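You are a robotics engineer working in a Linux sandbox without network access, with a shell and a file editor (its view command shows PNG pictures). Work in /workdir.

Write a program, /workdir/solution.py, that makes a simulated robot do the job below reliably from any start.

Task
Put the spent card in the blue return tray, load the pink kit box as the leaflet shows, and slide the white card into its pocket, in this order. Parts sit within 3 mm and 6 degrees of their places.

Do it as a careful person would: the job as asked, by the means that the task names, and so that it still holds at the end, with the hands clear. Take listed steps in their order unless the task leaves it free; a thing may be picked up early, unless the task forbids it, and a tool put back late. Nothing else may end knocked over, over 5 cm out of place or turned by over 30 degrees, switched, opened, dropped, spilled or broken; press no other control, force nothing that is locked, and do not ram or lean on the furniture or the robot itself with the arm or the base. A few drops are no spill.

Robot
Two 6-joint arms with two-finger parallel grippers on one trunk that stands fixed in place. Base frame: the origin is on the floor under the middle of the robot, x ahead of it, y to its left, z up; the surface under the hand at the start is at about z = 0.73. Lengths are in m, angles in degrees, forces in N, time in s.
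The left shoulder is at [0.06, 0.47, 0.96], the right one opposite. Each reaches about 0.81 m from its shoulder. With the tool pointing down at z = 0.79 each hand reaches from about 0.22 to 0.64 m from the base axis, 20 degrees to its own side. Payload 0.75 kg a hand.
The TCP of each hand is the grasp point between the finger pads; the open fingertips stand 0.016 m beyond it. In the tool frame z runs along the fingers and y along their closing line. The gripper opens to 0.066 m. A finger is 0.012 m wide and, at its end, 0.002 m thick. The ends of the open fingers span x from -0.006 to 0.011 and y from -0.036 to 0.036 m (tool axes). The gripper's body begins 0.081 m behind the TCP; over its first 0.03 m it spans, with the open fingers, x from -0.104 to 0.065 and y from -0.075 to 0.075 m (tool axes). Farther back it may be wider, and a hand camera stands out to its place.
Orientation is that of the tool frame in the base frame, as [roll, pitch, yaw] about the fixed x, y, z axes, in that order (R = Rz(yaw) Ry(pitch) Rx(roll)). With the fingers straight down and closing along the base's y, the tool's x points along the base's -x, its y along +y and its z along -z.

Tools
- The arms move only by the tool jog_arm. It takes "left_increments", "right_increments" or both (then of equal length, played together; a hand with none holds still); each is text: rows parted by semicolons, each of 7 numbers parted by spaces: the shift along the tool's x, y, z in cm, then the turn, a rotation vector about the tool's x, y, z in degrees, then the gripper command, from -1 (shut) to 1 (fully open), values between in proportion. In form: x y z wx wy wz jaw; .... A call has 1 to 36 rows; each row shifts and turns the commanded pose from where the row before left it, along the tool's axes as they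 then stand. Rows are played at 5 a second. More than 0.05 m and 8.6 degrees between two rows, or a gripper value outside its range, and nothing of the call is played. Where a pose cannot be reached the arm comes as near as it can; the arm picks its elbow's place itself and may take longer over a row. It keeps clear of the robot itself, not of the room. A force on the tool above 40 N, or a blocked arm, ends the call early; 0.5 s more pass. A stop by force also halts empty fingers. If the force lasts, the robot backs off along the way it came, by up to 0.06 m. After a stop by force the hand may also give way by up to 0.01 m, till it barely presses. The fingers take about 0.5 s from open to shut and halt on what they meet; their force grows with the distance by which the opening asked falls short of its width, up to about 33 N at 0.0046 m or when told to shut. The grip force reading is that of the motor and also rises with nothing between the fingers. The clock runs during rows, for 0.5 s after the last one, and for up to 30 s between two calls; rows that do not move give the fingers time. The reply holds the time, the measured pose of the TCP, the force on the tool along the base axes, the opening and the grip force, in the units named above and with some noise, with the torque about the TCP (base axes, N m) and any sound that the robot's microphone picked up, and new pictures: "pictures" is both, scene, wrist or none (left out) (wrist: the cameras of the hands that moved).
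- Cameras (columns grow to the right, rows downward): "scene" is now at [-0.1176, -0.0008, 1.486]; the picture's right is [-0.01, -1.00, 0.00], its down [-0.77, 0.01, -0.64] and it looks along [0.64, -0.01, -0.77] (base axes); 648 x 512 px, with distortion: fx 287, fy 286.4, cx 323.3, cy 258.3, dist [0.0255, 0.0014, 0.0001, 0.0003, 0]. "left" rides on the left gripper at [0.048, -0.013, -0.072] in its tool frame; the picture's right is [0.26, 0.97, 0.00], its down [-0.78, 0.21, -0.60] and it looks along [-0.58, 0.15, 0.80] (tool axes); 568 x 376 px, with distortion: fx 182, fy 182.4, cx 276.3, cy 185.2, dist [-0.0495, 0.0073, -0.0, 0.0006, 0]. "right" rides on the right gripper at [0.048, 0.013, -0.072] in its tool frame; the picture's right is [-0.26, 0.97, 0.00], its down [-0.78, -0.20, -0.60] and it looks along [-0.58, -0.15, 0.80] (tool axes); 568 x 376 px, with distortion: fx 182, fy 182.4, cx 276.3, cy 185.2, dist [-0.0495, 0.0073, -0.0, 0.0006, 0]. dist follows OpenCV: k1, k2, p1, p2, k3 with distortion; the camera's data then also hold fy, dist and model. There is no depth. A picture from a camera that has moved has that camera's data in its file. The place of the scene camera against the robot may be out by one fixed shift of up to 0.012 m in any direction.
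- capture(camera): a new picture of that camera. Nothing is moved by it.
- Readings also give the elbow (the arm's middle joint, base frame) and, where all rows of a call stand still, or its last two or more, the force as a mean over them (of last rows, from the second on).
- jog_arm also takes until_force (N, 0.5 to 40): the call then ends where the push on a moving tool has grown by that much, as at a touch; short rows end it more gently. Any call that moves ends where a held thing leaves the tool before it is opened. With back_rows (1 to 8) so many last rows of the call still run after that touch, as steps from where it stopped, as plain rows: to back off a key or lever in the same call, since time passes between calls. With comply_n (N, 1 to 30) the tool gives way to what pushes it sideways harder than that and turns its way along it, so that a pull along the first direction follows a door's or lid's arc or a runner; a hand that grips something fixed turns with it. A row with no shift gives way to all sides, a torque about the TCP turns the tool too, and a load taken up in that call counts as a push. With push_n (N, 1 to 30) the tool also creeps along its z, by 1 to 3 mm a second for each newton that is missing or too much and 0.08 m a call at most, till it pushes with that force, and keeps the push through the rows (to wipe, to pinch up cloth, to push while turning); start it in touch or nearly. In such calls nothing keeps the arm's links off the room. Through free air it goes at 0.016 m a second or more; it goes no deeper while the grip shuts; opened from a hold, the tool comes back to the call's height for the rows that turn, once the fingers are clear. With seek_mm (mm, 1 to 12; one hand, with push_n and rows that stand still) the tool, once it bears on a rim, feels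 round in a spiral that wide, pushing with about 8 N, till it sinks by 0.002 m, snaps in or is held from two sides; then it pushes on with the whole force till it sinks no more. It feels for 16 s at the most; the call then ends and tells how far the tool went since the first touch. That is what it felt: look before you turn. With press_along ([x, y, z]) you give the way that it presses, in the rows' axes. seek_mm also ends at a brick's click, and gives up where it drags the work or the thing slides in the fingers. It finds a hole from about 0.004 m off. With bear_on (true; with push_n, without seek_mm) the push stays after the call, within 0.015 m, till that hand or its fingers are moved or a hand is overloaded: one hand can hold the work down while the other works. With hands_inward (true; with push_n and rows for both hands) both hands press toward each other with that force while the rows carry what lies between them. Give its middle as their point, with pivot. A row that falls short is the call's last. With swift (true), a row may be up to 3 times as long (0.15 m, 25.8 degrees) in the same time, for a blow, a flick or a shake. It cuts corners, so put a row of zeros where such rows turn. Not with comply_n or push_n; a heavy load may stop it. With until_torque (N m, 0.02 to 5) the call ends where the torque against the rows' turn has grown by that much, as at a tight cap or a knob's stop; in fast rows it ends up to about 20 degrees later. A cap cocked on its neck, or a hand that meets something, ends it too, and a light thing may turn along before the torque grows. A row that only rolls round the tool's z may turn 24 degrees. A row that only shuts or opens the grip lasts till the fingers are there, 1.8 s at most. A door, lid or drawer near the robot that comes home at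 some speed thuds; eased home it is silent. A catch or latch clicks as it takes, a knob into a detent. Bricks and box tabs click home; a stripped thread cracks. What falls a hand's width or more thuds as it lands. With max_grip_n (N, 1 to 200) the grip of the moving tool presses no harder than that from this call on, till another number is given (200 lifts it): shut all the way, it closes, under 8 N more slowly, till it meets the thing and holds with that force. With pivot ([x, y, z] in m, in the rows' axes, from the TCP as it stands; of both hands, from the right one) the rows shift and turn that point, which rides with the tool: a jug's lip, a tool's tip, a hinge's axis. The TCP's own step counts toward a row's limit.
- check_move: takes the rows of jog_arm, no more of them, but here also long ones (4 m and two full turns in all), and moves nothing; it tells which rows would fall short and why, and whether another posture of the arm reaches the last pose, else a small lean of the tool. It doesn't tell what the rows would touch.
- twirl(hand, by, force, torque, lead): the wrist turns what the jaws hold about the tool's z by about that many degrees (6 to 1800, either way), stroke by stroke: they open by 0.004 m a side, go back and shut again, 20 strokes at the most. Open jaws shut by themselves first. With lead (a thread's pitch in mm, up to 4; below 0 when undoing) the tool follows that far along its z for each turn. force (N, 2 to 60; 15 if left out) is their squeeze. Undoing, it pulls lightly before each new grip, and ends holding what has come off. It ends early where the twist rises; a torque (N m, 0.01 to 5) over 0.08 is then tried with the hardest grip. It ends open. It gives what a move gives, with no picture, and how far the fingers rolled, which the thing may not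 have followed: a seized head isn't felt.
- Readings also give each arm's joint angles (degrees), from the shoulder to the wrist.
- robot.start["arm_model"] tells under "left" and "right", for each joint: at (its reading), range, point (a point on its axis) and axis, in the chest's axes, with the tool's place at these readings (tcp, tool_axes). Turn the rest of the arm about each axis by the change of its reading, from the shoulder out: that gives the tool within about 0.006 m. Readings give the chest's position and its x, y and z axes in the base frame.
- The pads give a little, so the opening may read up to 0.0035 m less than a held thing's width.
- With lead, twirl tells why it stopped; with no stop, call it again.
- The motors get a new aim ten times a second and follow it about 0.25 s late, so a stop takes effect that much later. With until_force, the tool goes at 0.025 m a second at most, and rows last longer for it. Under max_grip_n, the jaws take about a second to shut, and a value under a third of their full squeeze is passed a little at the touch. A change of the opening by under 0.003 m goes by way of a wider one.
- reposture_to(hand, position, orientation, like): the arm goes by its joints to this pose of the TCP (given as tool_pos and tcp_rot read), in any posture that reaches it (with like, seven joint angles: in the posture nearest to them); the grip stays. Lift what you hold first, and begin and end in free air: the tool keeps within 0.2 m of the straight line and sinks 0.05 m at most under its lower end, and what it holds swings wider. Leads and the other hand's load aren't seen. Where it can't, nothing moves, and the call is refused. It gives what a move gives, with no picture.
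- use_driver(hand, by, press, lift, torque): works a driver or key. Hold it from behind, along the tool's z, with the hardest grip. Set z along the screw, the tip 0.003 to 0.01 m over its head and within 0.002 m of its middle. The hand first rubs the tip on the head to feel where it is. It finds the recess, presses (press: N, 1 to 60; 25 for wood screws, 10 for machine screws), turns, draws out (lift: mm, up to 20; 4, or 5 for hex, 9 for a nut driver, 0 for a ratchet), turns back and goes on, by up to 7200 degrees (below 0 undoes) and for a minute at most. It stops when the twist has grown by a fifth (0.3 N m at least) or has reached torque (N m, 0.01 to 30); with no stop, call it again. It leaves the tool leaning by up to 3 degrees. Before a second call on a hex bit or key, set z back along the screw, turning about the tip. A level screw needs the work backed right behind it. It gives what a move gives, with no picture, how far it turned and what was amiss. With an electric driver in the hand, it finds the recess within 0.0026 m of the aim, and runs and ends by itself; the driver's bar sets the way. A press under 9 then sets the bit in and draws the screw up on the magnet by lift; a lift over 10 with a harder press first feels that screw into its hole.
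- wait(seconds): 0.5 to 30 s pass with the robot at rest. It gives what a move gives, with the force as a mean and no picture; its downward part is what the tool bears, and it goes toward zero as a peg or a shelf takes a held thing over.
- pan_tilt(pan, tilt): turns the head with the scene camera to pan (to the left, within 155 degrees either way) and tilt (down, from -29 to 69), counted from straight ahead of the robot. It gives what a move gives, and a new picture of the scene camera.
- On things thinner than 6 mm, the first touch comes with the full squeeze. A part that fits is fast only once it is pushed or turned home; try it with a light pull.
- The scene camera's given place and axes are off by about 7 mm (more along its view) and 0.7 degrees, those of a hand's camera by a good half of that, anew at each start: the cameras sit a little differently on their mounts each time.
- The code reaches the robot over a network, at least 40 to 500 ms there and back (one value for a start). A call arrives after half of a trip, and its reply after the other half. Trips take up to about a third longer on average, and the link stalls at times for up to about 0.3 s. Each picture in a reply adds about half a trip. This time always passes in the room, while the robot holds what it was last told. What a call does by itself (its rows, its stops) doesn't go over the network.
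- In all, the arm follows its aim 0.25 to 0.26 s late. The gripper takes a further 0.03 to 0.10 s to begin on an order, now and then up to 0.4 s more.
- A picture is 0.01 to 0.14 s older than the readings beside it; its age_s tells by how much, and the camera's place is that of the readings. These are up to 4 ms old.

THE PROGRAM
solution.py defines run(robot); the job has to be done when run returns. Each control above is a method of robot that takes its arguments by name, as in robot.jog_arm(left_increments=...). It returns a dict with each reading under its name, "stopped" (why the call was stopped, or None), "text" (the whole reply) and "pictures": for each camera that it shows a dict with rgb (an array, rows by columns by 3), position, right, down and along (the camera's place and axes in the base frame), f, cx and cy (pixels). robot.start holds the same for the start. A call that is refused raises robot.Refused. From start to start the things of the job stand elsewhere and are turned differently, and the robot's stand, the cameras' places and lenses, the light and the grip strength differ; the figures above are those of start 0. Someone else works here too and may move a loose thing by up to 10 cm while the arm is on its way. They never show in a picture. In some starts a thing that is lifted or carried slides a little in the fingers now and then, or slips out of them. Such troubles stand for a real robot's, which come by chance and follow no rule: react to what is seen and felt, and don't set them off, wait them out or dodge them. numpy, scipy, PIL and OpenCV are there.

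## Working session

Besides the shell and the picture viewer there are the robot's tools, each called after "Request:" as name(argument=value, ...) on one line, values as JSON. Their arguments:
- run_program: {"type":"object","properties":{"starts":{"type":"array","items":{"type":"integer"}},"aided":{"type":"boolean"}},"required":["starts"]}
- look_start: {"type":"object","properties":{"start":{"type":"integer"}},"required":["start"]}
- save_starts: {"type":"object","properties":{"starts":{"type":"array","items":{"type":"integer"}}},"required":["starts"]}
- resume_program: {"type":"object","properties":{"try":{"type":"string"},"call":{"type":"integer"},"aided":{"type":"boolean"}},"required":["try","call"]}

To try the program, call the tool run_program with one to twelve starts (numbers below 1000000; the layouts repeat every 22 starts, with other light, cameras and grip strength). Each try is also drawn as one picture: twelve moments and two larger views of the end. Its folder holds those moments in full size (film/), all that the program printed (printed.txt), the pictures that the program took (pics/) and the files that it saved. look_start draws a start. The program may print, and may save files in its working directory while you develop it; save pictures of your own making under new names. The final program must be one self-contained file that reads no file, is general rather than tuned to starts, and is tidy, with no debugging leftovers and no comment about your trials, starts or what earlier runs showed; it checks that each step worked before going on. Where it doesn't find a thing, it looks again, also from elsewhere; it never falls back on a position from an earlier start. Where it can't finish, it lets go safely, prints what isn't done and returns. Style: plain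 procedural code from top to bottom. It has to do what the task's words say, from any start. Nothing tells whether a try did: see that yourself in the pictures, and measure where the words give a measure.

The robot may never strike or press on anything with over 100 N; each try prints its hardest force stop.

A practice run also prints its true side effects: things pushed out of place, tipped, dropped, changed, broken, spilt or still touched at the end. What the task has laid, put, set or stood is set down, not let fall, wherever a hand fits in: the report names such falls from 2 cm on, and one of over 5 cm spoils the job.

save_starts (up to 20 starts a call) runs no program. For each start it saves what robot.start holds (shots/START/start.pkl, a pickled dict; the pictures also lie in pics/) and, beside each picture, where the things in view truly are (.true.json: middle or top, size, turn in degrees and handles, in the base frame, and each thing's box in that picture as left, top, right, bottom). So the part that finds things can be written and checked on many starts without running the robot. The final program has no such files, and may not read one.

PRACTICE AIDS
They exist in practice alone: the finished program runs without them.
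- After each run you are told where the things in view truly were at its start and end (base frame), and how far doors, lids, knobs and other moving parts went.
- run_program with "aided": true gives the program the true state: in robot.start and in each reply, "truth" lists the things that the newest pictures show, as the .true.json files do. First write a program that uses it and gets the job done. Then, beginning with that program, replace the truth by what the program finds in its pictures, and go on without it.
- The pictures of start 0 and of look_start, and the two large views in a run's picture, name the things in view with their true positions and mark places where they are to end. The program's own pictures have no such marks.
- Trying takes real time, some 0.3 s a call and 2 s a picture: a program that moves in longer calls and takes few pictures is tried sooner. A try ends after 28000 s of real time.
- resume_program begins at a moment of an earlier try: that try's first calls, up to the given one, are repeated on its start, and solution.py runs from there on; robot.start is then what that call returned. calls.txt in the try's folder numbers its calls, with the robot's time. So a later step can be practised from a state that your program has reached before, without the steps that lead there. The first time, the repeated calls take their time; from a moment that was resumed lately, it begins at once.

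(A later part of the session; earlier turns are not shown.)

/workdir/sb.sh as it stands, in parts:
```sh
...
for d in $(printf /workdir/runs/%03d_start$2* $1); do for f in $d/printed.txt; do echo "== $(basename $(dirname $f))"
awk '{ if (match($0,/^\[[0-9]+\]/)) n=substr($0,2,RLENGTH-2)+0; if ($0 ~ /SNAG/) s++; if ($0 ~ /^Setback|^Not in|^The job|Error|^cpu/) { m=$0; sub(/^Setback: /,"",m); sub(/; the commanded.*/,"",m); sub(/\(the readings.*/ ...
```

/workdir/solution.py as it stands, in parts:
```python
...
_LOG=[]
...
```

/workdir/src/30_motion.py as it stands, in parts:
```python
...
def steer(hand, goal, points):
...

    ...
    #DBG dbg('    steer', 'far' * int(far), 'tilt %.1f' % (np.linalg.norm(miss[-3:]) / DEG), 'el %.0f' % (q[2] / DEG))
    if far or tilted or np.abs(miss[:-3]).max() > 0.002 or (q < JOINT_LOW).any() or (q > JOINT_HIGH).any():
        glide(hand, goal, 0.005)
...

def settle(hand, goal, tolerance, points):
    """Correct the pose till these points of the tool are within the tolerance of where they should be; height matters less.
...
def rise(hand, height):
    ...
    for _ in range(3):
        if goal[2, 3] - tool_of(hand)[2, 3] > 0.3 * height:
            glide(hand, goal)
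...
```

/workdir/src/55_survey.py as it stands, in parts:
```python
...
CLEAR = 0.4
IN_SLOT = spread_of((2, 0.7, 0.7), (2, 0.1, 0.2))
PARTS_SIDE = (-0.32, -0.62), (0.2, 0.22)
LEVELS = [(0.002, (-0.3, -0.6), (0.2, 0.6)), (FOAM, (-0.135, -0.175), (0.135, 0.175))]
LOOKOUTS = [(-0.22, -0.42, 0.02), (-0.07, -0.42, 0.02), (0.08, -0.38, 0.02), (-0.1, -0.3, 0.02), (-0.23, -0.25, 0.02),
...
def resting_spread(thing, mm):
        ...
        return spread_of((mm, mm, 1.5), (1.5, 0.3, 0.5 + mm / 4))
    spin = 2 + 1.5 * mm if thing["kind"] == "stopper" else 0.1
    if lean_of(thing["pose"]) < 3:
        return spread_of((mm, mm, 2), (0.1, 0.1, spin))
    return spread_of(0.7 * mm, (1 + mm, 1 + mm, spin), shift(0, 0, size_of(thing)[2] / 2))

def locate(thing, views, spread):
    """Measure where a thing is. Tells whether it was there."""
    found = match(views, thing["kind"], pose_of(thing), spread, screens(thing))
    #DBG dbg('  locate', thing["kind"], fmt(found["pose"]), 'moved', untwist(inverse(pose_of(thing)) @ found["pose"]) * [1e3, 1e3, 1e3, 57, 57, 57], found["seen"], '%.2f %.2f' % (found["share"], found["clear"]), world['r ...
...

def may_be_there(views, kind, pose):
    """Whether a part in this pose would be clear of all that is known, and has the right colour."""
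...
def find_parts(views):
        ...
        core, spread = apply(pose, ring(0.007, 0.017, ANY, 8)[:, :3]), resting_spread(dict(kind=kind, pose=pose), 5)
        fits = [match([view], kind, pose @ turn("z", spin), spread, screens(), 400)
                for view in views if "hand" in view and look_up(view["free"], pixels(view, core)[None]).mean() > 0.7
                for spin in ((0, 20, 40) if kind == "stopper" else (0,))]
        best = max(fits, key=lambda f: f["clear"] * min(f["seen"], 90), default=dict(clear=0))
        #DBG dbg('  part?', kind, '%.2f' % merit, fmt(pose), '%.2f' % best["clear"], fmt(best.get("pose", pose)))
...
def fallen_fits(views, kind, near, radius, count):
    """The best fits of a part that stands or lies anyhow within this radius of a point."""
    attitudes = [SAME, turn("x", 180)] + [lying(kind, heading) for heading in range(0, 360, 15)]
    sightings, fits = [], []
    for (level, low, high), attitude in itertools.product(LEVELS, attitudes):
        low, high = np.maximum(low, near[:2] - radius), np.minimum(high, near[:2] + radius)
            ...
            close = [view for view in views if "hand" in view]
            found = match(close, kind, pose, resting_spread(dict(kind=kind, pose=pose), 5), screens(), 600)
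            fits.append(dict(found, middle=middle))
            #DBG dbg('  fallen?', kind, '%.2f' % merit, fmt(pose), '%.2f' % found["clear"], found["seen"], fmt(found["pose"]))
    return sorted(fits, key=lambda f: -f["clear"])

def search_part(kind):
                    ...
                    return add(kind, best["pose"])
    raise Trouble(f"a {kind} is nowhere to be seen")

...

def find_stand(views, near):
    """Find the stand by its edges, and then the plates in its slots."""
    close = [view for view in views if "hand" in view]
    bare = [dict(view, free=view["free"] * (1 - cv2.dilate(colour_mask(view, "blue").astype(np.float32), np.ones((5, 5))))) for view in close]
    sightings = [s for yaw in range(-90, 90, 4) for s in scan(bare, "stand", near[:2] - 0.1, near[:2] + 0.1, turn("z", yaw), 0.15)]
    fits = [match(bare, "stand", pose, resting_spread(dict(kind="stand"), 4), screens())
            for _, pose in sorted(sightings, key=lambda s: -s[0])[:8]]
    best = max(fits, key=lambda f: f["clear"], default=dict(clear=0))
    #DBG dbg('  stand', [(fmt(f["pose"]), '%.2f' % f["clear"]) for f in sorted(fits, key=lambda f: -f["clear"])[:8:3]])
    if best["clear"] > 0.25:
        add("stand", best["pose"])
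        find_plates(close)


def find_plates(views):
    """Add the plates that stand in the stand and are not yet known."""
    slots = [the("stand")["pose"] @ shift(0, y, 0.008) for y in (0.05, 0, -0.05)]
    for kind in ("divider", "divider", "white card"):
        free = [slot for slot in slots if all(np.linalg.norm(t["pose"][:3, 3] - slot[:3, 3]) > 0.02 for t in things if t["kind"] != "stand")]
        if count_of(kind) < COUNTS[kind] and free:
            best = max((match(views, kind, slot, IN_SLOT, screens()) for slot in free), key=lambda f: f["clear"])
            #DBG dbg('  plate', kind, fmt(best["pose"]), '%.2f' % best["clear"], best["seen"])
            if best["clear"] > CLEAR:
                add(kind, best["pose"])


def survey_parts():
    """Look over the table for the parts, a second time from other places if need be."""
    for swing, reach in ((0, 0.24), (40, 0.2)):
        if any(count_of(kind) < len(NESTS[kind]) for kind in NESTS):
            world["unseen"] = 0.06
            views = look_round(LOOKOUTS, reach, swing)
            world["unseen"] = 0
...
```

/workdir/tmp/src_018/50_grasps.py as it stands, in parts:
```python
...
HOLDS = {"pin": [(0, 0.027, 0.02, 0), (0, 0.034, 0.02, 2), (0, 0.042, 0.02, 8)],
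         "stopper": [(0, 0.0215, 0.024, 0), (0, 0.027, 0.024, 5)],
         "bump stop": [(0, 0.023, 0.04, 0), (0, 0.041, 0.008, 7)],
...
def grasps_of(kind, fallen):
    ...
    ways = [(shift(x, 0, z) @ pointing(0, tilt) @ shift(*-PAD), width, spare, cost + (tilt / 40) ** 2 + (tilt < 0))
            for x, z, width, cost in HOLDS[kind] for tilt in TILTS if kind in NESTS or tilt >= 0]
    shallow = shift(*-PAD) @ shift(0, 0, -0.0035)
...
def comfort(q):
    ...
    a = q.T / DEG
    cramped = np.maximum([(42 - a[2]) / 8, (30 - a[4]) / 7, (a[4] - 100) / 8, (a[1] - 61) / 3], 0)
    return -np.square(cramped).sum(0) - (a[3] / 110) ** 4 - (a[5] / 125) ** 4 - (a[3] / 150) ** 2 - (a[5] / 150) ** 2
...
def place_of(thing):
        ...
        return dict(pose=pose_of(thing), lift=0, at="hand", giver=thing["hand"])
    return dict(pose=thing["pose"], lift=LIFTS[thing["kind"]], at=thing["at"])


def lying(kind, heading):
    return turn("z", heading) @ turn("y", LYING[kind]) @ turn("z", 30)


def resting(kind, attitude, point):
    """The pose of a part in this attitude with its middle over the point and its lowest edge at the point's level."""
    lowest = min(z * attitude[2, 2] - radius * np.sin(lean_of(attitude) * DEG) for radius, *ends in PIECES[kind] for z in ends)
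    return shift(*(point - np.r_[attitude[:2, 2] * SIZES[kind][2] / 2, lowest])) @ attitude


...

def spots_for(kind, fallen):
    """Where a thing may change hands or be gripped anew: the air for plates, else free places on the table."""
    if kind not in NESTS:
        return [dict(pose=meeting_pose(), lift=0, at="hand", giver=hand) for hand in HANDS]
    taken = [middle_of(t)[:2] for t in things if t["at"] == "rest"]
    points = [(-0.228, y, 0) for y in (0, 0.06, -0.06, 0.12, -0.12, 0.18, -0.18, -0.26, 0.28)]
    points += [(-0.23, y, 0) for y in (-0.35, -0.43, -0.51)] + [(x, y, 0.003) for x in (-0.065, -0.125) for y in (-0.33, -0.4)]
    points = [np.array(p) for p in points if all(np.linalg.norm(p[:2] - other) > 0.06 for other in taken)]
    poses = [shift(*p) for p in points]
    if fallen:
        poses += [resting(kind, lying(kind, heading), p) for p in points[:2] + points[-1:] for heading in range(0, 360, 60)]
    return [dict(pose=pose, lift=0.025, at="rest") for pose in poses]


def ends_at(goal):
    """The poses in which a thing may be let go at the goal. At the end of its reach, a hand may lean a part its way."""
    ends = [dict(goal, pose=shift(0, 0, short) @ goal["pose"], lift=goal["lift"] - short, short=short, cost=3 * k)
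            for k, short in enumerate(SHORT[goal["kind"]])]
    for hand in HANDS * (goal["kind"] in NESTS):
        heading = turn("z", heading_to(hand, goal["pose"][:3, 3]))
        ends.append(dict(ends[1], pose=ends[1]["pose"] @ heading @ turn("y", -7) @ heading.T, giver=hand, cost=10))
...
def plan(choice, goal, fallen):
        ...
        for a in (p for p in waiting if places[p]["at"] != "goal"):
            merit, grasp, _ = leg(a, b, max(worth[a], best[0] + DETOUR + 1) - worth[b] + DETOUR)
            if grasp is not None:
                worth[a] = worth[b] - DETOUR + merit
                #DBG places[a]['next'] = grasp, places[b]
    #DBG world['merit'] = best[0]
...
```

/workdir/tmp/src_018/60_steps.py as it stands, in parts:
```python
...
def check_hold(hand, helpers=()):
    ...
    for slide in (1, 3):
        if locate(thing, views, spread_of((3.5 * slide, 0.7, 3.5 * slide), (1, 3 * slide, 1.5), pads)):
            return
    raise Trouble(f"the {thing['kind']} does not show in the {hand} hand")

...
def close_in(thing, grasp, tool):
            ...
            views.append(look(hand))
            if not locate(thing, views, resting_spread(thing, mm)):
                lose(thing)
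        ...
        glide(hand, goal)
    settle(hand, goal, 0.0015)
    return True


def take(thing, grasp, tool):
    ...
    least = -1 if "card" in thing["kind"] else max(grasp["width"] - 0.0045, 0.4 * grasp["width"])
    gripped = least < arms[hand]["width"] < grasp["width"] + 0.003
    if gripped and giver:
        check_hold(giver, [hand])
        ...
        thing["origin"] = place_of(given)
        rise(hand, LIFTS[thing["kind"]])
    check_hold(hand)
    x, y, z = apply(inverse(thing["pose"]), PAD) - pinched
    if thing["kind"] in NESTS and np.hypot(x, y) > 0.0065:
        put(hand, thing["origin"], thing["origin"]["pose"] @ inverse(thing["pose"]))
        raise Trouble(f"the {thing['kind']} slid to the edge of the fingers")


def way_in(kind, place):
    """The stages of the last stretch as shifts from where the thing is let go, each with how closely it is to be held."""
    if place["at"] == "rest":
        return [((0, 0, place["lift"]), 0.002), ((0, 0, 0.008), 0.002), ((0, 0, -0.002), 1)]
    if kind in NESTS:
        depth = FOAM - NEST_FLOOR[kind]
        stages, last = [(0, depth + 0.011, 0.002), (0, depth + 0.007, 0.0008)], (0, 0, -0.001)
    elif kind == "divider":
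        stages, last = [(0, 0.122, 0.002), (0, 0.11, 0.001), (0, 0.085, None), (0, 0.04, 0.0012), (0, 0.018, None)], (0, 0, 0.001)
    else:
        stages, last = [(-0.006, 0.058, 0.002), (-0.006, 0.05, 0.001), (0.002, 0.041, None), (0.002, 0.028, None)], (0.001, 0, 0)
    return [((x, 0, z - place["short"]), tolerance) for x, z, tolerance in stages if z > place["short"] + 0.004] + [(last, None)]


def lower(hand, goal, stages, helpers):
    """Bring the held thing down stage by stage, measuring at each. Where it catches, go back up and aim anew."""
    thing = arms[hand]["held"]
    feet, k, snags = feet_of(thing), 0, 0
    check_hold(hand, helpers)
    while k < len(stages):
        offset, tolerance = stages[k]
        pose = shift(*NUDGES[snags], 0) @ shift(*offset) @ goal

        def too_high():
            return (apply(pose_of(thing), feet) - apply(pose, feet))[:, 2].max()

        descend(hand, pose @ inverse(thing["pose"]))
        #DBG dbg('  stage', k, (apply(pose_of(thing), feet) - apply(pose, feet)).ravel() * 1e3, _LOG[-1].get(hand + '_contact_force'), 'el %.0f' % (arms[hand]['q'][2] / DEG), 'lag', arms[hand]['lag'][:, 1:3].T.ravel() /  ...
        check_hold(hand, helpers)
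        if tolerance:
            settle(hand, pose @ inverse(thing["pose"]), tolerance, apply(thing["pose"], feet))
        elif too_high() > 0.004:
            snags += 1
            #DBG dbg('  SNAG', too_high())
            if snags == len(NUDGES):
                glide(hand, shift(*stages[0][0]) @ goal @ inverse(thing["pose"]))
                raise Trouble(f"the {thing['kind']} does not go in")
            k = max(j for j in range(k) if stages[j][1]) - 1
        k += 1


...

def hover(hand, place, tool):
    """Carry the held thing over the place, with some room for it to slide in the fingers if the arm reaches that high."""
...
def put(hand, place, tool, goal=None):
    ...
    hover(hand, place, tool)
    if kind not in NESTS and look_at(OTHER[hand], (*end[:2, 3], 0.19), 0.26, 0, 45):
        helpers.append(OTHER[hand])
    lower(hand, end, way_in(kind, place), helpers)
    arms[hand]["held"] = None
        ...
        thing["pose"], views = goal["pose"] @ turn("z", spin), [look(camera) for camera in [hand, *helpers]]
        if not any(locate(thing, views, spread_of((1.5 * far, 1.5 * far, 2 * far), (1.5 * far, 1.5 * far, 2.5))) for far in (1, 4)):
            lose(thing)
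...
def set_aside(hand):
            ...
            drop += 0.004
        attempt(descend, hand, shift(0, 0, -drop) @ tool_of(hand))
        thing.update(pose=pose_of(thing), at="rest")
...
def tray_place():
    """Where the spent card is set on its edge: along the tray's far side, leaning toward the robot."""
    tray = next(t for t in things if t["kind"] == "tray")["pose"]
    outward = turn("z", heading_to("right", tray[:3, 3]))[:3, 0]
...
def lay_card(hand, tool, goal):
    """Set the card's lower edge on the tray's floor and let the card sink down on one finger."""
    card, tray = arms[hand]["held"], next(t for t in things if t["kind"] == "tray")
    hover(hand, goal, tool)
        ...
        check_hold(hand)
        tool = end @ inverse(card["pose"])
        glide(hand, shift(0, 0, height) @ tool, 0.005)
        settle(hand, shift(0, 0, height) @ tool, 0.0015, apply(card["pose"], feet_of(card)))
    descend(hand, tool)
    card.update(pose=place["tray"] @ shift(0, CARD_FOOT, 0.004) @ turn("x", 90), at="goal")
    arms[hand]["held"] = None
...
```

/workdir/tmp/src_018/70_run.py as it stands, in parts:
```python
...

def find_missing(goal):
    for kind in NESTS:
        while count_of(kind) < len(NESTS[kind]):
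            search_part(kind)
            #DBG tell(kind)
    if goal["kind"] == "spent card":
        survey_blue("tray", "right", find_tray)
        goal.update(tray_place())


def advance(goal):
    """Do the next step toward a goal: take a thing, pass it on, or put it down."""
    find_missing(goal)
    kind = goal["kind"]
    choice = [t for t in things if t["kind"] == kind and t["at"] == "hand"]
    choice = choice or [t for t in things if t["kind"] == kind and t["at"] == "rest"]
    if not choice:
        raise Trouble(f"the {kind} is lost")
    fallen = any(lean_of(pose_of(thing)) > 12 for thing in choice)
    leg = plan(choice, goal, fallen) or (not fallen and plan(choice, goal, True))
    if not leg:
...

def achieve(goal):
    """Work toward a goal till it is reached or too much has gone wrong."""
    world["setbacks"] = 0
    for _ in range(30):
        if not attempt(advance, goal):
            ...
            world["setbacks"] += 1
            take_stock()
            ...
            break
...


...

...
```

```bash
cd /workdir; export OPENBLAS_NUM_THREADS=1; python3 - <<'E'
def sub(f,a,b,n=1):
    s=open(f).read(); assert s.count(a)==1,(f,a,s.count(a)); open(f,'w').write(s.replace(a,b))
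def between(f,a,b,new):
    s=open(f).read(); i=s.index(a); j=s.index(b,i) if b else len(s); open(f,'w').write(s[:i]+new+s[j:])
M='src/30_motion.py'
sub(M,'''    if far or tilted or np.abs(miss[:-3]).max() > 0.002 or''','''    if far or tilted or np.abs(miss * weights).max() > 0.0008 or''')
sub(M,'''        if goal[2, 3] - tool_of(hand)[2, 3] > 0.3 * height:''','''        if goal[2, 3] - tool_of(hand)[2, 3] > 0.008:''')
P='src/50_grasps.py'
sub(P,'''[(0, 0.0215, 0.024, 0), (0, 0.027, 0.024, 5)]''','''[(0, 0.0245, 0.024, 0), (0, 0.028, 0.024, 5)]''')
sub(P,'''for tilt in TILTS if kind in NESTS or tilt >= 0]''','''for tilt in TILTS if kind in ("pin", "bump stop") or tilt >= 0]''')
sub(P,'''[(42 - a[2]) / 8, (30 - a[4]) / 7,''','''[(42 - a[2]) / 8, (30 - a[2]) / 2, (30 - a[4]) / 7,''')
sub(P,'''    return dict(pose=thing["pose"], lift=LIFTS[thing["kind"]], at=thing["at"])
''','''    over_rim = (RIM + 0.012 - thing["pose"][2, 3]) * (thing["kind"] not in NESTS and at_box(thing))
    return dict(pose=thing["pose"], lift=max(LIFTS[thing["kind"]], over_rim), at=thing["at"])
''')
between(P,'def spots_for(','def ends_at(','''def spots_for(kind, fallen):
    """Where a thing may change hands or be gripped anew: the air for plates, else free places on the insert or the table.

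    Places near the table's edge count for less.
    """
    if kind not in NESTS:
        return [dict(pose=meeting_pose(), lift=0, at="hand", giver=hand, cost=0) for hand in HANDS]
    points = [(x, y, 0.003) for x in (-0.065, -0.125) for y in (-0.33, -0.4)] + [(-0.23, y, 0) for y in (-0.35, -0.43, -0.51)]
    points += [(-0.228, y, 0) for y in (0, 0.06, -0.06, 0.12, -0.12, 0.18, -0.18, -0.26, 0.28)]
    points += [(x, y, FOAM) for x in (-0.035, 0.035, -0.07, 0) for y in SLOTS]
    taken = [middle_of(t)[:2] for t in things if t["at"] == "rest"]
    points = [np.array(p) for p in points if all(np.linalg.norm(p[:2] - other) > 0.06 for other in taken)]
    poses = [shift(*p) for p in points]
    if fallen:
        poses += [resting(kind, lying(kind, heading), p) for p in points[:1] + [p for p in points if abs(p[1]) < 0.07][:2]
                  for heading in range(0, 360, 60)]
    return [dict(pose=pose, lift=0.025, at="rest", cost=4 * (pose[0, 3] < -0.18)) for pose in poses]


''')
sub(P,'''            merit, grasp, _ = leg(a, b, max(worth[a], best[0] + DETOUR + 1) - worth[b] + DETOUR)
            if grasp is not None:
                worth[a] = worth[b] - DETOUR + merit
''','''            onward = worth[b] - DETOUR - places[a]["cost"]
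            merit, grasp, _ = leg(a, b, max(worth[a], best[0] + DETOUR + 1) - onward)
            if grasp is not None:
                worth[a] = onward + merit
''')
sub(P,'''def lying(kind, heading):
    return turn("z", heading) @ turn("y", LYING[kind]) @ turn("z", 30)
''','''def lying(kind, heading):
    return turn("z", heading) @ turn("y", LYING[kind]) @ turn("z", 30)


def attitudes_of(kind):
    """The ways in which a part may come to rest: upright, on its side, and on its head."""
    headlong = [turn("z", heading) @ turn("y", 135) for heading in range(0, 360, 30)] if kind == "bump stop" else [turn("x", 180)]
    return [SAME] + [lying(kind, heading) for heading in range(0, 360, 15)] + headlong
''')
V='src/55_survey.py'
sub(V,'''    found = match(views, thing["kind"], pose_of(thing), spread, screens(thing))''','''    found = match_any_spin(views, thing["kind"], pose_of(thing), spread, screens(thing))''')
sub(V,'''def may_be_there(''','''def in_stand(thing):
    return (thing["kind"] in ("divider", "white card") and thing["at"] == "rest" and count_of("stand") and lean_of(thing["pose"]) < 12
            and np.abs(apply(inverse(the("stand")["pose"]), thing["pose"][:3, 3])).max() < 0.06)


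def locate_stand(views, mm):
    """Measure where the stand is, and with it the plates in it."""
    stand, plates = the("stand"), [thing for thing in things if in_stand(thing)]
    before = stand["pose"]
    found = locate(stand, views, resting_spread(stand, mm))
    for plate in plates:
        plate["pose"] = stand["pose"] @ inverse(before) @ plate["pose"]
    return found


def locate_at_rest(thing, views, mm):
    """A hand sees the plate that it reaches for edge on, so the stand or the box tells better where that is."""
    if in_stand(thing):
        return locate_stand(views, mm)
    return thing["pose"] is IN_POCKET or locate(thing, views, resting_spread(thing, mm))


def may_be_there(''')
sub(V,'''IN_SLOT = spread_of((2, 0.7, 0.7), (2, 0.1, 0.2))
''','''IN_SLOT = spread_of((2, 0.7, 0.7), (2, 0.1, 0.2))
IN_POCKET = shift(*POCKET) @ turn("z", 90)
''')
sub(V,'''    spin = 2 + 1.5 * mm if thing["kind"] == "stopper" else 0.1
    if lean_of(thing["pose"]) < 3:
        return spread_of((mm, mm, 2), (0.1, 0.1, spin))
    return spread_of(0.7 * mm, (1 + mm, 1 + mm, spin), shift(0, 0, size_of(thing)[2] / 2))''','''    if lean_of(thing["pose"]) < 3:
        return spread_of((mm, mm, 2), 0.1)
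    return spread_of(0.7 * mm, (1 + mm, 1 + mm, 0.1), shift(0, 0, size_of(thing)[2] / 2))''')
sub(V,'''        fits = [match([view], kind, pose @ turn("z", spin), spread, screens(), 400)
                for view in views if "hand" in view and look_up(view["free"], pixels(view, core)[None]).mean() > 0.7
                for spin in ((0, 20, 40) if kind == "stopper" else (0,))]
''','''        fits = [match_any_spin([view], kind, pose, spread, screens(), 400)
                for view in views if "hand" in view and look_up(view["free"], pixels(view, core)[None]).mean() > 0.7]
''')
sub(V,'''    attitudes = [SAME, turn("x", 180)] + [lying(kind, heading) for heading in range(0, 360, 15)]
    sightings, fits = [], []
    for (level, low, high), attitude in itertools.product(LEVELS, attitudes):''','''    sightings, fits = [], []
    for (level, low, high), attitude in itertools.product(LEVELS, attitudes_of(kind)):''')
sub(V,'''            found = match(close, kind, pose,''','''            found = match_any_spin(close, kind, pose,''')
sub(V,'''    return sorted(fits, key=lambda f: -f["clear"])''','''    return sorted(fits, key=lambda f: -f["clear"] * f["seen"] ** 0.3)''')
sub(V,'''    raise Trouble(f"a {kind} is nowhere to be seen")''','''    raise DeadEnd(f"a {kind} is nowhere to be seen")''')
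between(V,'def find_stand(','def survey_parts(','''def find_stand(views, near):
    """Find the stand by its edges, with the blue dividers blanked, and then the plates in its slots."""
    close = [view for view in views if "hand" in view]
    bare = [dict(view, free=view["free"] * (1 - cv2.dilate(colour_mask(view, "blue").astype(np.float32), np.ones((5, 5)))))
            for view in close]
    sightings = [s for yaw in range(-90, 90, 4) for s in scan(bare, "stand", near[:2] - 0.1, near[:2] + 0.1, turn("z", yaw), 0.15)]
    fits = [match(bare, "stand", pose, resting_spread(dict(kind="stand"), 4), screens())
            for _, pose in sorted(sightings, key=lambda s: -s[0])[:16]]
    #DBG dbg('  stand', [(fmt(f["pose"]), '%.2f' % f["clear"]) for f in sorted(fits, key=lambda f: -f["clear"])[:8:3]])
    for found in sorted(fits, key=lambda f: -f["clear"]):
        if found["clear"] > 0.5 and not count_of("stand"):
            add("stand", found["pose"])
            if not find_plates(close):
                things.pop()


def find_plates(views):
    """Add the plates that the stand holds, and tell whether there are any.

    A plate that is drawn out leaning away from the stand's middle jams, so each is taken as leaning a little toward it.
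    """
    slots = [the("stand")["pose"] @ shift(0, y, 0.008) @ turn("x", 30 * y) for y in (0.05, 0, -0.05)]
    for kind in ("divider", "divider", "white card"):
        if count_of(kind) < COUNTS[kind]:
            clear = [match(views, kind, slot, IN_SLOT, screens())["clear"] for slot in slots]
            #DBG dbg('  plate', kind, '()', np.array(clear))
            if max(clear) > 0.5:
                add(kind, slots.pop(int(np.argmax(clear))))
    return len(slots) < 3


''')
S='src/60_steps.py'
sub(S,'''            if not locate(thing, views, resting_spread(thing, mm)):''','''            if not locate_at_rest(thing, views, mm):''')
sub(S,'''    settle(hand, goal, 0.0015)
    return True
''','''    if settle(hand, goal, 0.0015, PAD[None]) > 0.006:
        open_and_withdraw(hand, grasp)
        raise Trouble(f"the {hand} hand does not get round the {thing['kind']}")
    return True
''')
sub(S,'''< grasp["width"] + 0.003
''','''< grasp["width"] + (0.008 if thing["kind"] == "stopper" else 0.003)
''')
sub(S,'''        rise(hand, LIFTS[thing["kind"]])
    check_hold(hand)
    x, y, z = apply(inverse(thing["pose"]), PAD) - pinched
    if thing["kind"] in NESTS and np.hypot(x, y) > 0.0065:
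        put(hand, thing["origin"], thing["origin"]["pose"] @ inverse(thing["pose"]))
        raise Trouble(f"the {thing['kind']} slid to the edge of the fingers")
''','''        rise(hand, thing["origin"]["lift"])
    views = check_hold(hand)
    askew = thing["kind"] in NESTS and np.linalg.norm((apply(inverse(thing["pose"]), PAD) - pinched)[:2]) > 0.0065
    if askew or (in_stand(given) and not locate_stand(views[:1], 4)):
        put(hand, thing["origin"], thing["origin"]["pose"] @ inverse(thing["pose"]))
        raise Trouble(f"the {thing['kind']} slid to the edge of the fingers" if askew else "the stand came along")
''')
sub(S,'''(1, 3 * slide, 1.5), pads)):
            return
''','''(1, 3 * slide, 1.5), pads)):
            return views
''')
between(S,'def way_in(','def hover(','''def way_in(kind, place):
    """The stages of the last stretch as shifts from where the thing is let go, each with how closely it is to be held.

    Where that is not given, the thing has just entered something and may have caught.
    """
    if place["at"] == "rest":
        return [((0, 0, 0.01 if kind in NESTS else 0.03), 0.002), ((0, 0, -0.002), 1)]
    if kind in NESTS:
        stages, last = [(0, FOAM - NEST_FLOOR[kind] + 0.007, 0.0012)], (0, 0, -0.001)
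    elif kind == "divider":
        stages, last = [(0, 0.122, 0.002), (0, 0.11, 0.001), (0, 0.085, None), (0, 0.04, 0.0012), (0, 0.018, None)], (0, 0, 0.001)
    else:
        stages, last = [(-0.006, 0.058, 0.002), (-0.006, 0.05, 0.001), (0.002, 0.041, None), (0.002, 0.028, None)], (0.001, 0, 0)
    return [((x, 0, z - place["short"]), tolerance) for x, z, tolerance in stages if z > place["short"] + 0.004] + [(last, None)]


def aim(thing, pose):
    """The tool's pose that has the held thing in this pose, and the points to steer by."""
    return pose @ inverse(thing["pose"]), apply(thing["pose"], feet_of(thing))


def call_helper(hand, point):
    """Have the other hand's camera watch a point. Gives the cameras that now help."""
    near = arms[hand]["held"]["kind"] in NESTS
    return [OTHER[hand]] * len(look_at(OTHER[hand], point, 0.17 if near else 0.26, 0, 15 if near else 45))


def lower(hand, goal, stages, helpers):
    """Bring the held thing down stage by stage, measuring at each. Where it catches, go back up and aim anew, with help."""
    thing, k, snags = arms[hand]["held"], 0, 0
    check_hold(hand, helpers)
    while k < len(stages):
        offset, tolerance = stages[k]
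        pose = shift(*NUDGES[snags], 0) @ shift(*offset) @ goal
        descend(hand, *aim(thing, pose))
        #DBG dbg('  stage', k, miss_of(hand, *aim(thing, pose)).ravel() * 1e3, _LOG[-1].get(hand + '_contact_force'), 'el %.0f' % (arms[hand]['q'][2] / DEG), 'lag', arms[hand]['lag'][:, 1:3].T.ravel() / DEG)
        check_hold(hand, helpers)
        if tolerance:
            settle(hand, *aim(thing, pose), tolerance)
        elif miss_of(hand, *aim(thing, pose))[:, 2].max() > 0.004:
            #DBG dbg('  SNAG', miss_of(hand, *aim(thing, pose)).ravel() * 1e3)
            snags, k = snags + 1, max(j for j in range(k) if stages[j][1]) - 1
            if snags == len(NUDGES) or not helpers:
                glide(hand, aim(thing, shift(0, 0, 0.008) @ shift(*stages[0][0]) @ goal)[0])
                if snags == len(NUDGES):
                    raise Trouble(f"the {thing['kind']} does not go in")
                helpers += call_helper(hand, apply(goal, (0, 0, 0.025)))
                check_hold(hand, helpers)
                k = -1
        k += 1


def is_seated(thing, goal):
    miss = inverse(goal["pose"]) @ thing["pose"]
    spin = yaw_of(miss) % SYMMETRY[thing["kind"]]
    feet = apply(miss @ turn("z", -round(yaw_of(miss) / 180) * 180), feet_of(thing)) - feet_of(thing)
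    if thing["kind"] == "stopper" and min(spin, 60 - spin) > 6:
        return False
    return feet[:, 2].max() < (0.003 if thing["kind"] in NESTS else 0.004) and np.abs(feet[:, :2]).max() < 0.006 and lean_of(miss) < 6


''')
sub(S,'''    if kind not in NESTS and look_at(OTHER[hand], (*end[:2, 3], 0.19), 0.26, 0, 45):
        helpers.append(OTHER[hand])
''','''    if kind not in NESTS and place["at"] == "goal":
        helpers = call_helper(hand, (*end[:2, 3], 0.19))
''')
sub(S,'''spread_of((1.5 * far, 1.5 * far, 2 * far), (1.5 * far, 1.5 * far, 2.5))) for far in (1, 4))''','''spread_of((far, far, 2 + far), (1.5 * far, 1.5 * far, 0.5 * far))) for far in (1, 6))''')
sub(S,'''        attempt(descend, hand, shift(0, 0, -drop) @ tool_of(hand))''','''        attempt(glide, hand, shift(0, 0, -drop) @ tool_of(hand), 0.004)''')
sub(S,'''        tool = end @ inverse(card["pose"])
        glide(hand, shift(0, 0, height) @ tool, 0.005)
        settle(hand, shift(0, 0, height) @ tool, 0.0015, apply(card["pose"], feet_of(card)))
    descend(hand, tool)
''','''        tool, feet = aim(card, end)
        glide(hand, shift(0, 0, height) @ tool, 0.005)
        settle(hand, shift(0, 0, height) @ tool, feet, 0.0015 + height / 20)
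    descend(hand, tool, feet)
''')
sub(S,'''settle(hand, goal, 0.0015, PAD[None])''','''settle(hand, goal, PAD[None], 0.0015)''')
sub(M,'''def settle(hand, goal, tolerance, points):''','''def settle(hand, goal, points, tolerance):''')
sub(S,'''    card, tray = arms[hand]["held"], next(t for t in things if t["kind"] == "tray")''','''    card, tray = arms[hand]["held"], the("tray")''')
sub(S,'''    tray = next(t for t in things if t["kind"] == "tray")["pose"]''','''    tray = the("tray")["pose"]''')
R='src/70_run.py'
between(R,'def find_missing(','def advance(','''def find_missing(goal):
    """Look for what has been lost from sight."""
    for kind in NESTS:
        while count_of(kind) < COUNTS[kind]:
            search_part(kind)
            #DBG tell(kind)
    if goal["kind"] == "spent card":
        survey_blue("tray", "right", find_tray)
        goal.update(tray_place())
    if count_of(goal["kind"]) < COUNTS[goal["kind"]]:
        search_plate(goal["kind"])


def choice_for(kind):
    """The things of a kind to go on with: the one in a hand, else one that is in the way in the box, else any."""
    waiting = [thing for thing in things if thing["kind"] == kind and thing["at"] != "goal"]
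    return [t for t in waiting if t["at"] == "hand"] or [t for t in waiting if at_box(t)] or waiting


''')
sub(R,'''    kind = goal["kind"]
    choice = [t for t in things if t["kind"] == kind and t["at"] == "hand"]
    choice = choice or [t for t in things if t["kind"] == kind and t["at"] == "rest"]
    if not choice:
        raise Trouble(f"the {kind} is lost")
''','''    kind, choice = goal["kind"], choice_for(goal["kind"])
''')
between(R,'def achieve(','def survey(','''def achieve(goal):
    """Work toward a goal till it is reached or too much has gone wrong."""
    world["setbacks"] = 0
    for _ in range(40):
        if not attempt(advance, goal):
            #DBG dbg('SETBACK', next(r['t'] for r in reversed(_LOG) if r.get('t'))); tell(goal["kind"])
            world["setbacks"] += 1
            take_stock()
        if goal["thing"] is not None:
            return
        if world["setbacks"] == 9:
            break
    raise DeadEnd(f"the {goal['kind']} does not get to its place")


''')
between(R,'def run(robot):',None,'''def run(robot):
    goals = goals_in_order()
    begin(robot)
    add("spent card", IN_POCKET)
    try:
        for step in (get_ready, survey):
            if not attempt(step) and not attempt(step):
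                raise DeadEnd("the things of the job cannot be made out")
        for goal in goals:
            achieve(goal)
    except DeadEnd as end:
        print(f"Giving up: {end}.")
    world["unseen"] = 0
    for hand in HANDS:
        if arms[hand]["held"] is not None:
            attempt(set_aside, hand)
        attempt(go_home, hand)
    undone = [goal["kind"] for goal in goals if goal["thing"] is None]
    print(f"Not in place: {', '.join(undone)}." if undone else "The job is done.")
''')
s=open(V).read().rstrip('\n')+'''


def search_plate(kind):
    """Look for a plate that is not where it was thought to be."""
    if kind == "spent card":
        views = [view for swing in (-30, 30) for view in look_at("right", POCKET, 0.24, swing, 30)]
        if views and match(views, kind, IN_POCKET, IN_SLOT, screens())["clear"] > CLEAR:
            add(kind, IN_POCKET)
    else:
        things[:] = [t for t in things if t["kind"] != "stand" and not in_stand(t)]
        attempt(survey_blue, "stand", "left", find_stand)
    if count_of(kind) < COUNTS[kind]:
        raise DeadEnd(f"the {kind} is not where a hand can take it")


'''
open(V,'w').write(s)
E
sed -i 's/\^Setback|/^Setback|^Giving|/' sb.sh; ./build.sh dev; python3 -m pyflakes solution.py 2>/dev/null | head; (timeout 570 python3 dev/feas.py 0 1 2 3 4 5 6 7 8 9 10 > /tmp/f1.txt &  timeout 570 python3 dev/feas.py 19 11 12 13 14 15 16 17 18 20 21 > /tmp/f2.txt; wait); cat /tmp/f1.txt /tmp/f2.txt
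```

```text
2112 solution.py
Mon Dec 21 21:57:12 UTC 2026
0 [0.57 0.  ] R0^59@80(3) R16^27>L39^34(16) R24^27>L46^27(12) R0^27>L0^27(13) R53^24(5) R39^24(4) R24^24(5) R32^23s6(7) R8^23(4) L16^66@110>R24^80@95(24) L16^66@95s8(12) L0^59@60(2) 7s
1 [0.52 0.05] R0^59@80(3) R16^27>L16^27(9) R16^27>L16^27(9) R16^27>L16^27(11) R53^24(6) R39^24(4) R24^24(4) R24^23s6(8) R8^23(5) L24^66@95s16(14) L24^66@0(1) L0^59@0(0) 5s
2 [ 0.57 -0.05] R0^59@30(2) R32^27>L39^34s6(23) R46^27(5) R32^34(15) R46^24(4) R24^24(2) R16^24(2) R16^23s6(5) R0^23(2) L16^66@110>R24^80@95(22) L39^80@95s16(21) L8^59@80(3) 5s
3 [0.52 0.05] R0^59@80(3) R16^27>L16^27(8) R16^27>L16^27(10) R16^27>L16^27(11) L32^24(3) R39^24(4) R24^24(5) R24^23s6(7) R8^23(3) L24^66@95s16(15) L24^66@0(1) L0^59@0(0) 7s
4 [0.57 0.  ] R0^59@80(4) R16^27>L39^34(16) R46^27>L24^27(13) R0^27>L0^27(13) R53^24(5) L39^24(1) R24^24(4) R32^23s6(6) R8^23(3) L16^66@110>R24^80@95(22) L16^66@95s8(9) L0^59@60(2) 7s
5 [0.57 0.05] R8^59@95(5) L32^27(1) R24^27>L32^27(11) R0^27>L0^27(13) L46^24(4) R46^24(4) R32^24>L32^24(14) R32^41(9) R16^23(7) L39^80@95s16(19) L16^66@55(4) L0^59@30(1) 8s
6 [ 0.52 -0.05] R0^59@0(1) R53^27(6) R39^27(5) R32^34(10) R32^24(2) R16^24(1) R0^24(0) R8^23(3) R0^23(2) L16^66@110>R24^80@95(22) L24^80@95(12) L0^59@80(2) 4s
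7 [0.52 0.05] R0^59@80(3) R16^27>L16^27(9) R16^27>L16^27(9) R24^27>L16^27(11) L39^24(4) R39^24(3) R24^24(5) R32^23s6(6) R8^23(5) L24^66@95s16(15) L16^66@0(2) L0^59@0(0) 7s
8 [ 0.52 -0.05] R0^59@0(1) L32^34s6(6) R39^27(5) R24^27(6) R32^24(3) R16^24(1) R8^24(2) R8^23(3) R-32^41(16) L24^66@95>R24^80@95(23) L46^80@0(9) L16^59@30(4) 5s
9 [0.52 0.05] R0^59@80(4) R16^27>L16^27(9) R16^27>L16^27(10) R46^27>L0^27(12) R53^24(4) R39^24(3) R24^24(3) R32^23s6(6) R8^23(5) L24^66@95s16(13) L16^66@0(2) L0^59@0(0) 8s
10 [0.52 0.  ] R0^59@30(2) R8^27>L32^27(10) R53^27(7) R24^27>L0^27(12) R39^24(4) R24^24(2) R16^24(1) R16^23s6(3) R0^23(3) L16^66@110>R24^80@95(22) L16^66@55(3) L0^59@30(1) 5s
19 [0.62 0.  ] R8^59@95(5) R0^27>L46^42s6(33) R0^27>L39^34(17) R32^27>L-16^27(22) R55^30s4l(37) R46^24(3) R32^28s4(20) R39^41s6(13) R16^23(8) L24^66@95>R32^80@95s8(26) L32^80@95s8(15) L8^59@80(3) 11s
11 [0.52 0.05] R0^59@80(3) R16^27>L16^27(10) R16^27>L16^27(11) R46^27>L0^27(13) L32^24(5) R39^24(4) R24^24(4) R24^23s6(6) R8^23(3) L24^66@95s16(22) L8^66@55(2) L0^59@0(0) 8s
12 [0.57 0.  ] R0^59@80(3) R16^27>L39^34(17) R24^27>L46^27(13) R39^34>L8^27(14) R53^24(4) L39^24(2) R24^24(5) R32^23s6(6) R8^23(3) L16^66@110>R24^80@95(23) L16^66@95s8(11) L0^59@60(2) 7s
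13 [0.57 0.  ] R0^65@60(23) L32^34(6) R46^27>L24^27(12) R0^27>L0^27(13) R53^24(4) R39^24(4) R24^24(5) R32^23s6(6) R8^23(3) L24^66@95>R24^80@95(22) L39^66@0(8) L0^59@60(2) 6s
14 [0.57 0.  ] R0^59@80(3) L32^34(6) L39^27(2) R0^27>L0^27(13) R53^24(6) R39^24(3) R24^24(4) R32^23s6(6) R8^23(5) L16^66@110>R24^80@95(23) L39^66@0(8) L0^59@60(2) 4s
15 [0.57 0.  ] R0^59@80(4) R16^27>L39^34(17) R46^27>L24^27(12) R-16^27>L0^27(15) R53^24(5) R39^24(4) R24^24(4) R32^23s6(8) R8^23(4) L16^66@110>R24^80@95(22) L39^66@0(7) L0^59@60(2) 7s
16 [0.52 0.1 ] R8^59@95(6) L32^27(2) R24^27>L8^27(9) R24^27>L8^27(9) L24^24(0) R46^24(5) R24^24>L8^24(11) R32^41(10) R-16^23s6(7) L32^66@0(2) L8^66@0(0) L0^59@0(0) 10s
17 [0.57 0.  ] R0^59@80(3) R16^27>L39^34(17) R24^27>L46^27(13) R0^27>L0^27(13) R53^24(5) R39^24(3) R24^24(4) R32^23s6(6) R24^23s6(5) L16^66@110>R24^80@95(23) L16^66@95s8(10) L0^59@60(2) 7s
18 [0.62 0.05] R24^59@80(9) R46^27>L46^34s6(20) R46^27>L46^27(15) R24^27>L0^27(16) L53^24(15) R59^25s4(13) R24^24>L24^24(18) R46^41s6(23) R24^41(12) L24^66@95>R46^80@95s16(41) L39^66@0(5) L0^59@60(2) 12s
20 [0.52 0.05] R0^59@80(3) R16^27>L16^27(9) R16^27>L16^27(9) R16^27>L16^27(11) R53^24(5) R39^24(5) R24^24(5) R24^23s6(7) R24^23s6(7) L24^66@95s16(20) L16^66@0(1) L0^59@0(0) 7s
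21 [0.57 0.  ] R0^59@80(3) L32^34(8) R24^27>L46^27(12) R0^27>L0^27(13) R53^24(4) R39^24(3) R24^24(4) R32^23s6(7) R8^23(4) L24^66@95>R24^80@95(22) L39^66@0(7) L0^59@60(2) 6s
```

```bash
cd /workdir; cat > dev/lint.py <<'E'
import ast,sys,builtins,symtable
src=open('/workdir/solution.py').read(); top=symtable.symtable(src,'s','exec'); names={s.get_name() for s in top.get_symbols() if s.is_assigned() or s.is_imported() or s.is_namespace()}|set(dir(builtins)); used=set()
def walk(t):
    for s in t.get_symbols():
        if s.is_referenced() and (s.is_global() or t is top):
            used.add(s.get_name())
            if s.get_name() not in names: print('undefined',s.get_name(),'in',t.get_name())
    for c in t.get_children(): walk(c)
walk(top); print('unused',sorted(n for n in names-used-set(dir(builtins))))
tree=ast.parse(src); F={}
for n in tree.body:
    if isinstance(n,ast.FunctionDef): F.setdefault(n.name,n.args)
for n in ast.walk(tree):
    if isinstance(n,ast.Call) and isinstance(n.func,ast.Name):
        name,args=n.func.id,n.args
        if name=='attempt' and args and isinstance(args[0],ast.Name): name,args=args[0].id,args[1:]
        if name in F and not any(isinstance(a,ast.Starred) for a in args):
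            a=F[name]; k=len(args)+len(n.keywords)
            if not a.vararg and not len(a.args)-len(a.defaults)<=k<=len(a.args): print('args',name,n.lineno)
E
python3 dev/lint.py; grep -n "settle(\|descend(" src/*.py | cut -c1-170
```

```text
unused ['restore']
src/30_motion.py:289:def settle(hand, goal, points, tolerance):
src/30_motion.py:307:def descend(hand, goal, points):
src/60_steps.py:46:    if settle(hand, goal, PAD[None], 0.0015) > 0.006:
src/60_steps.py:122:        descend(hand, *aim(thing, pose))
src/60_steps.py:126:            settle(hand, *aim(thing, pose), tolerance)
src/60_steps.py:215:        settle(hand, shift(0, 0, height) @ tool, feet, 0.0015 + height / 20)
src/60_steps.py:216:    descend(hand, tool, feet)
```

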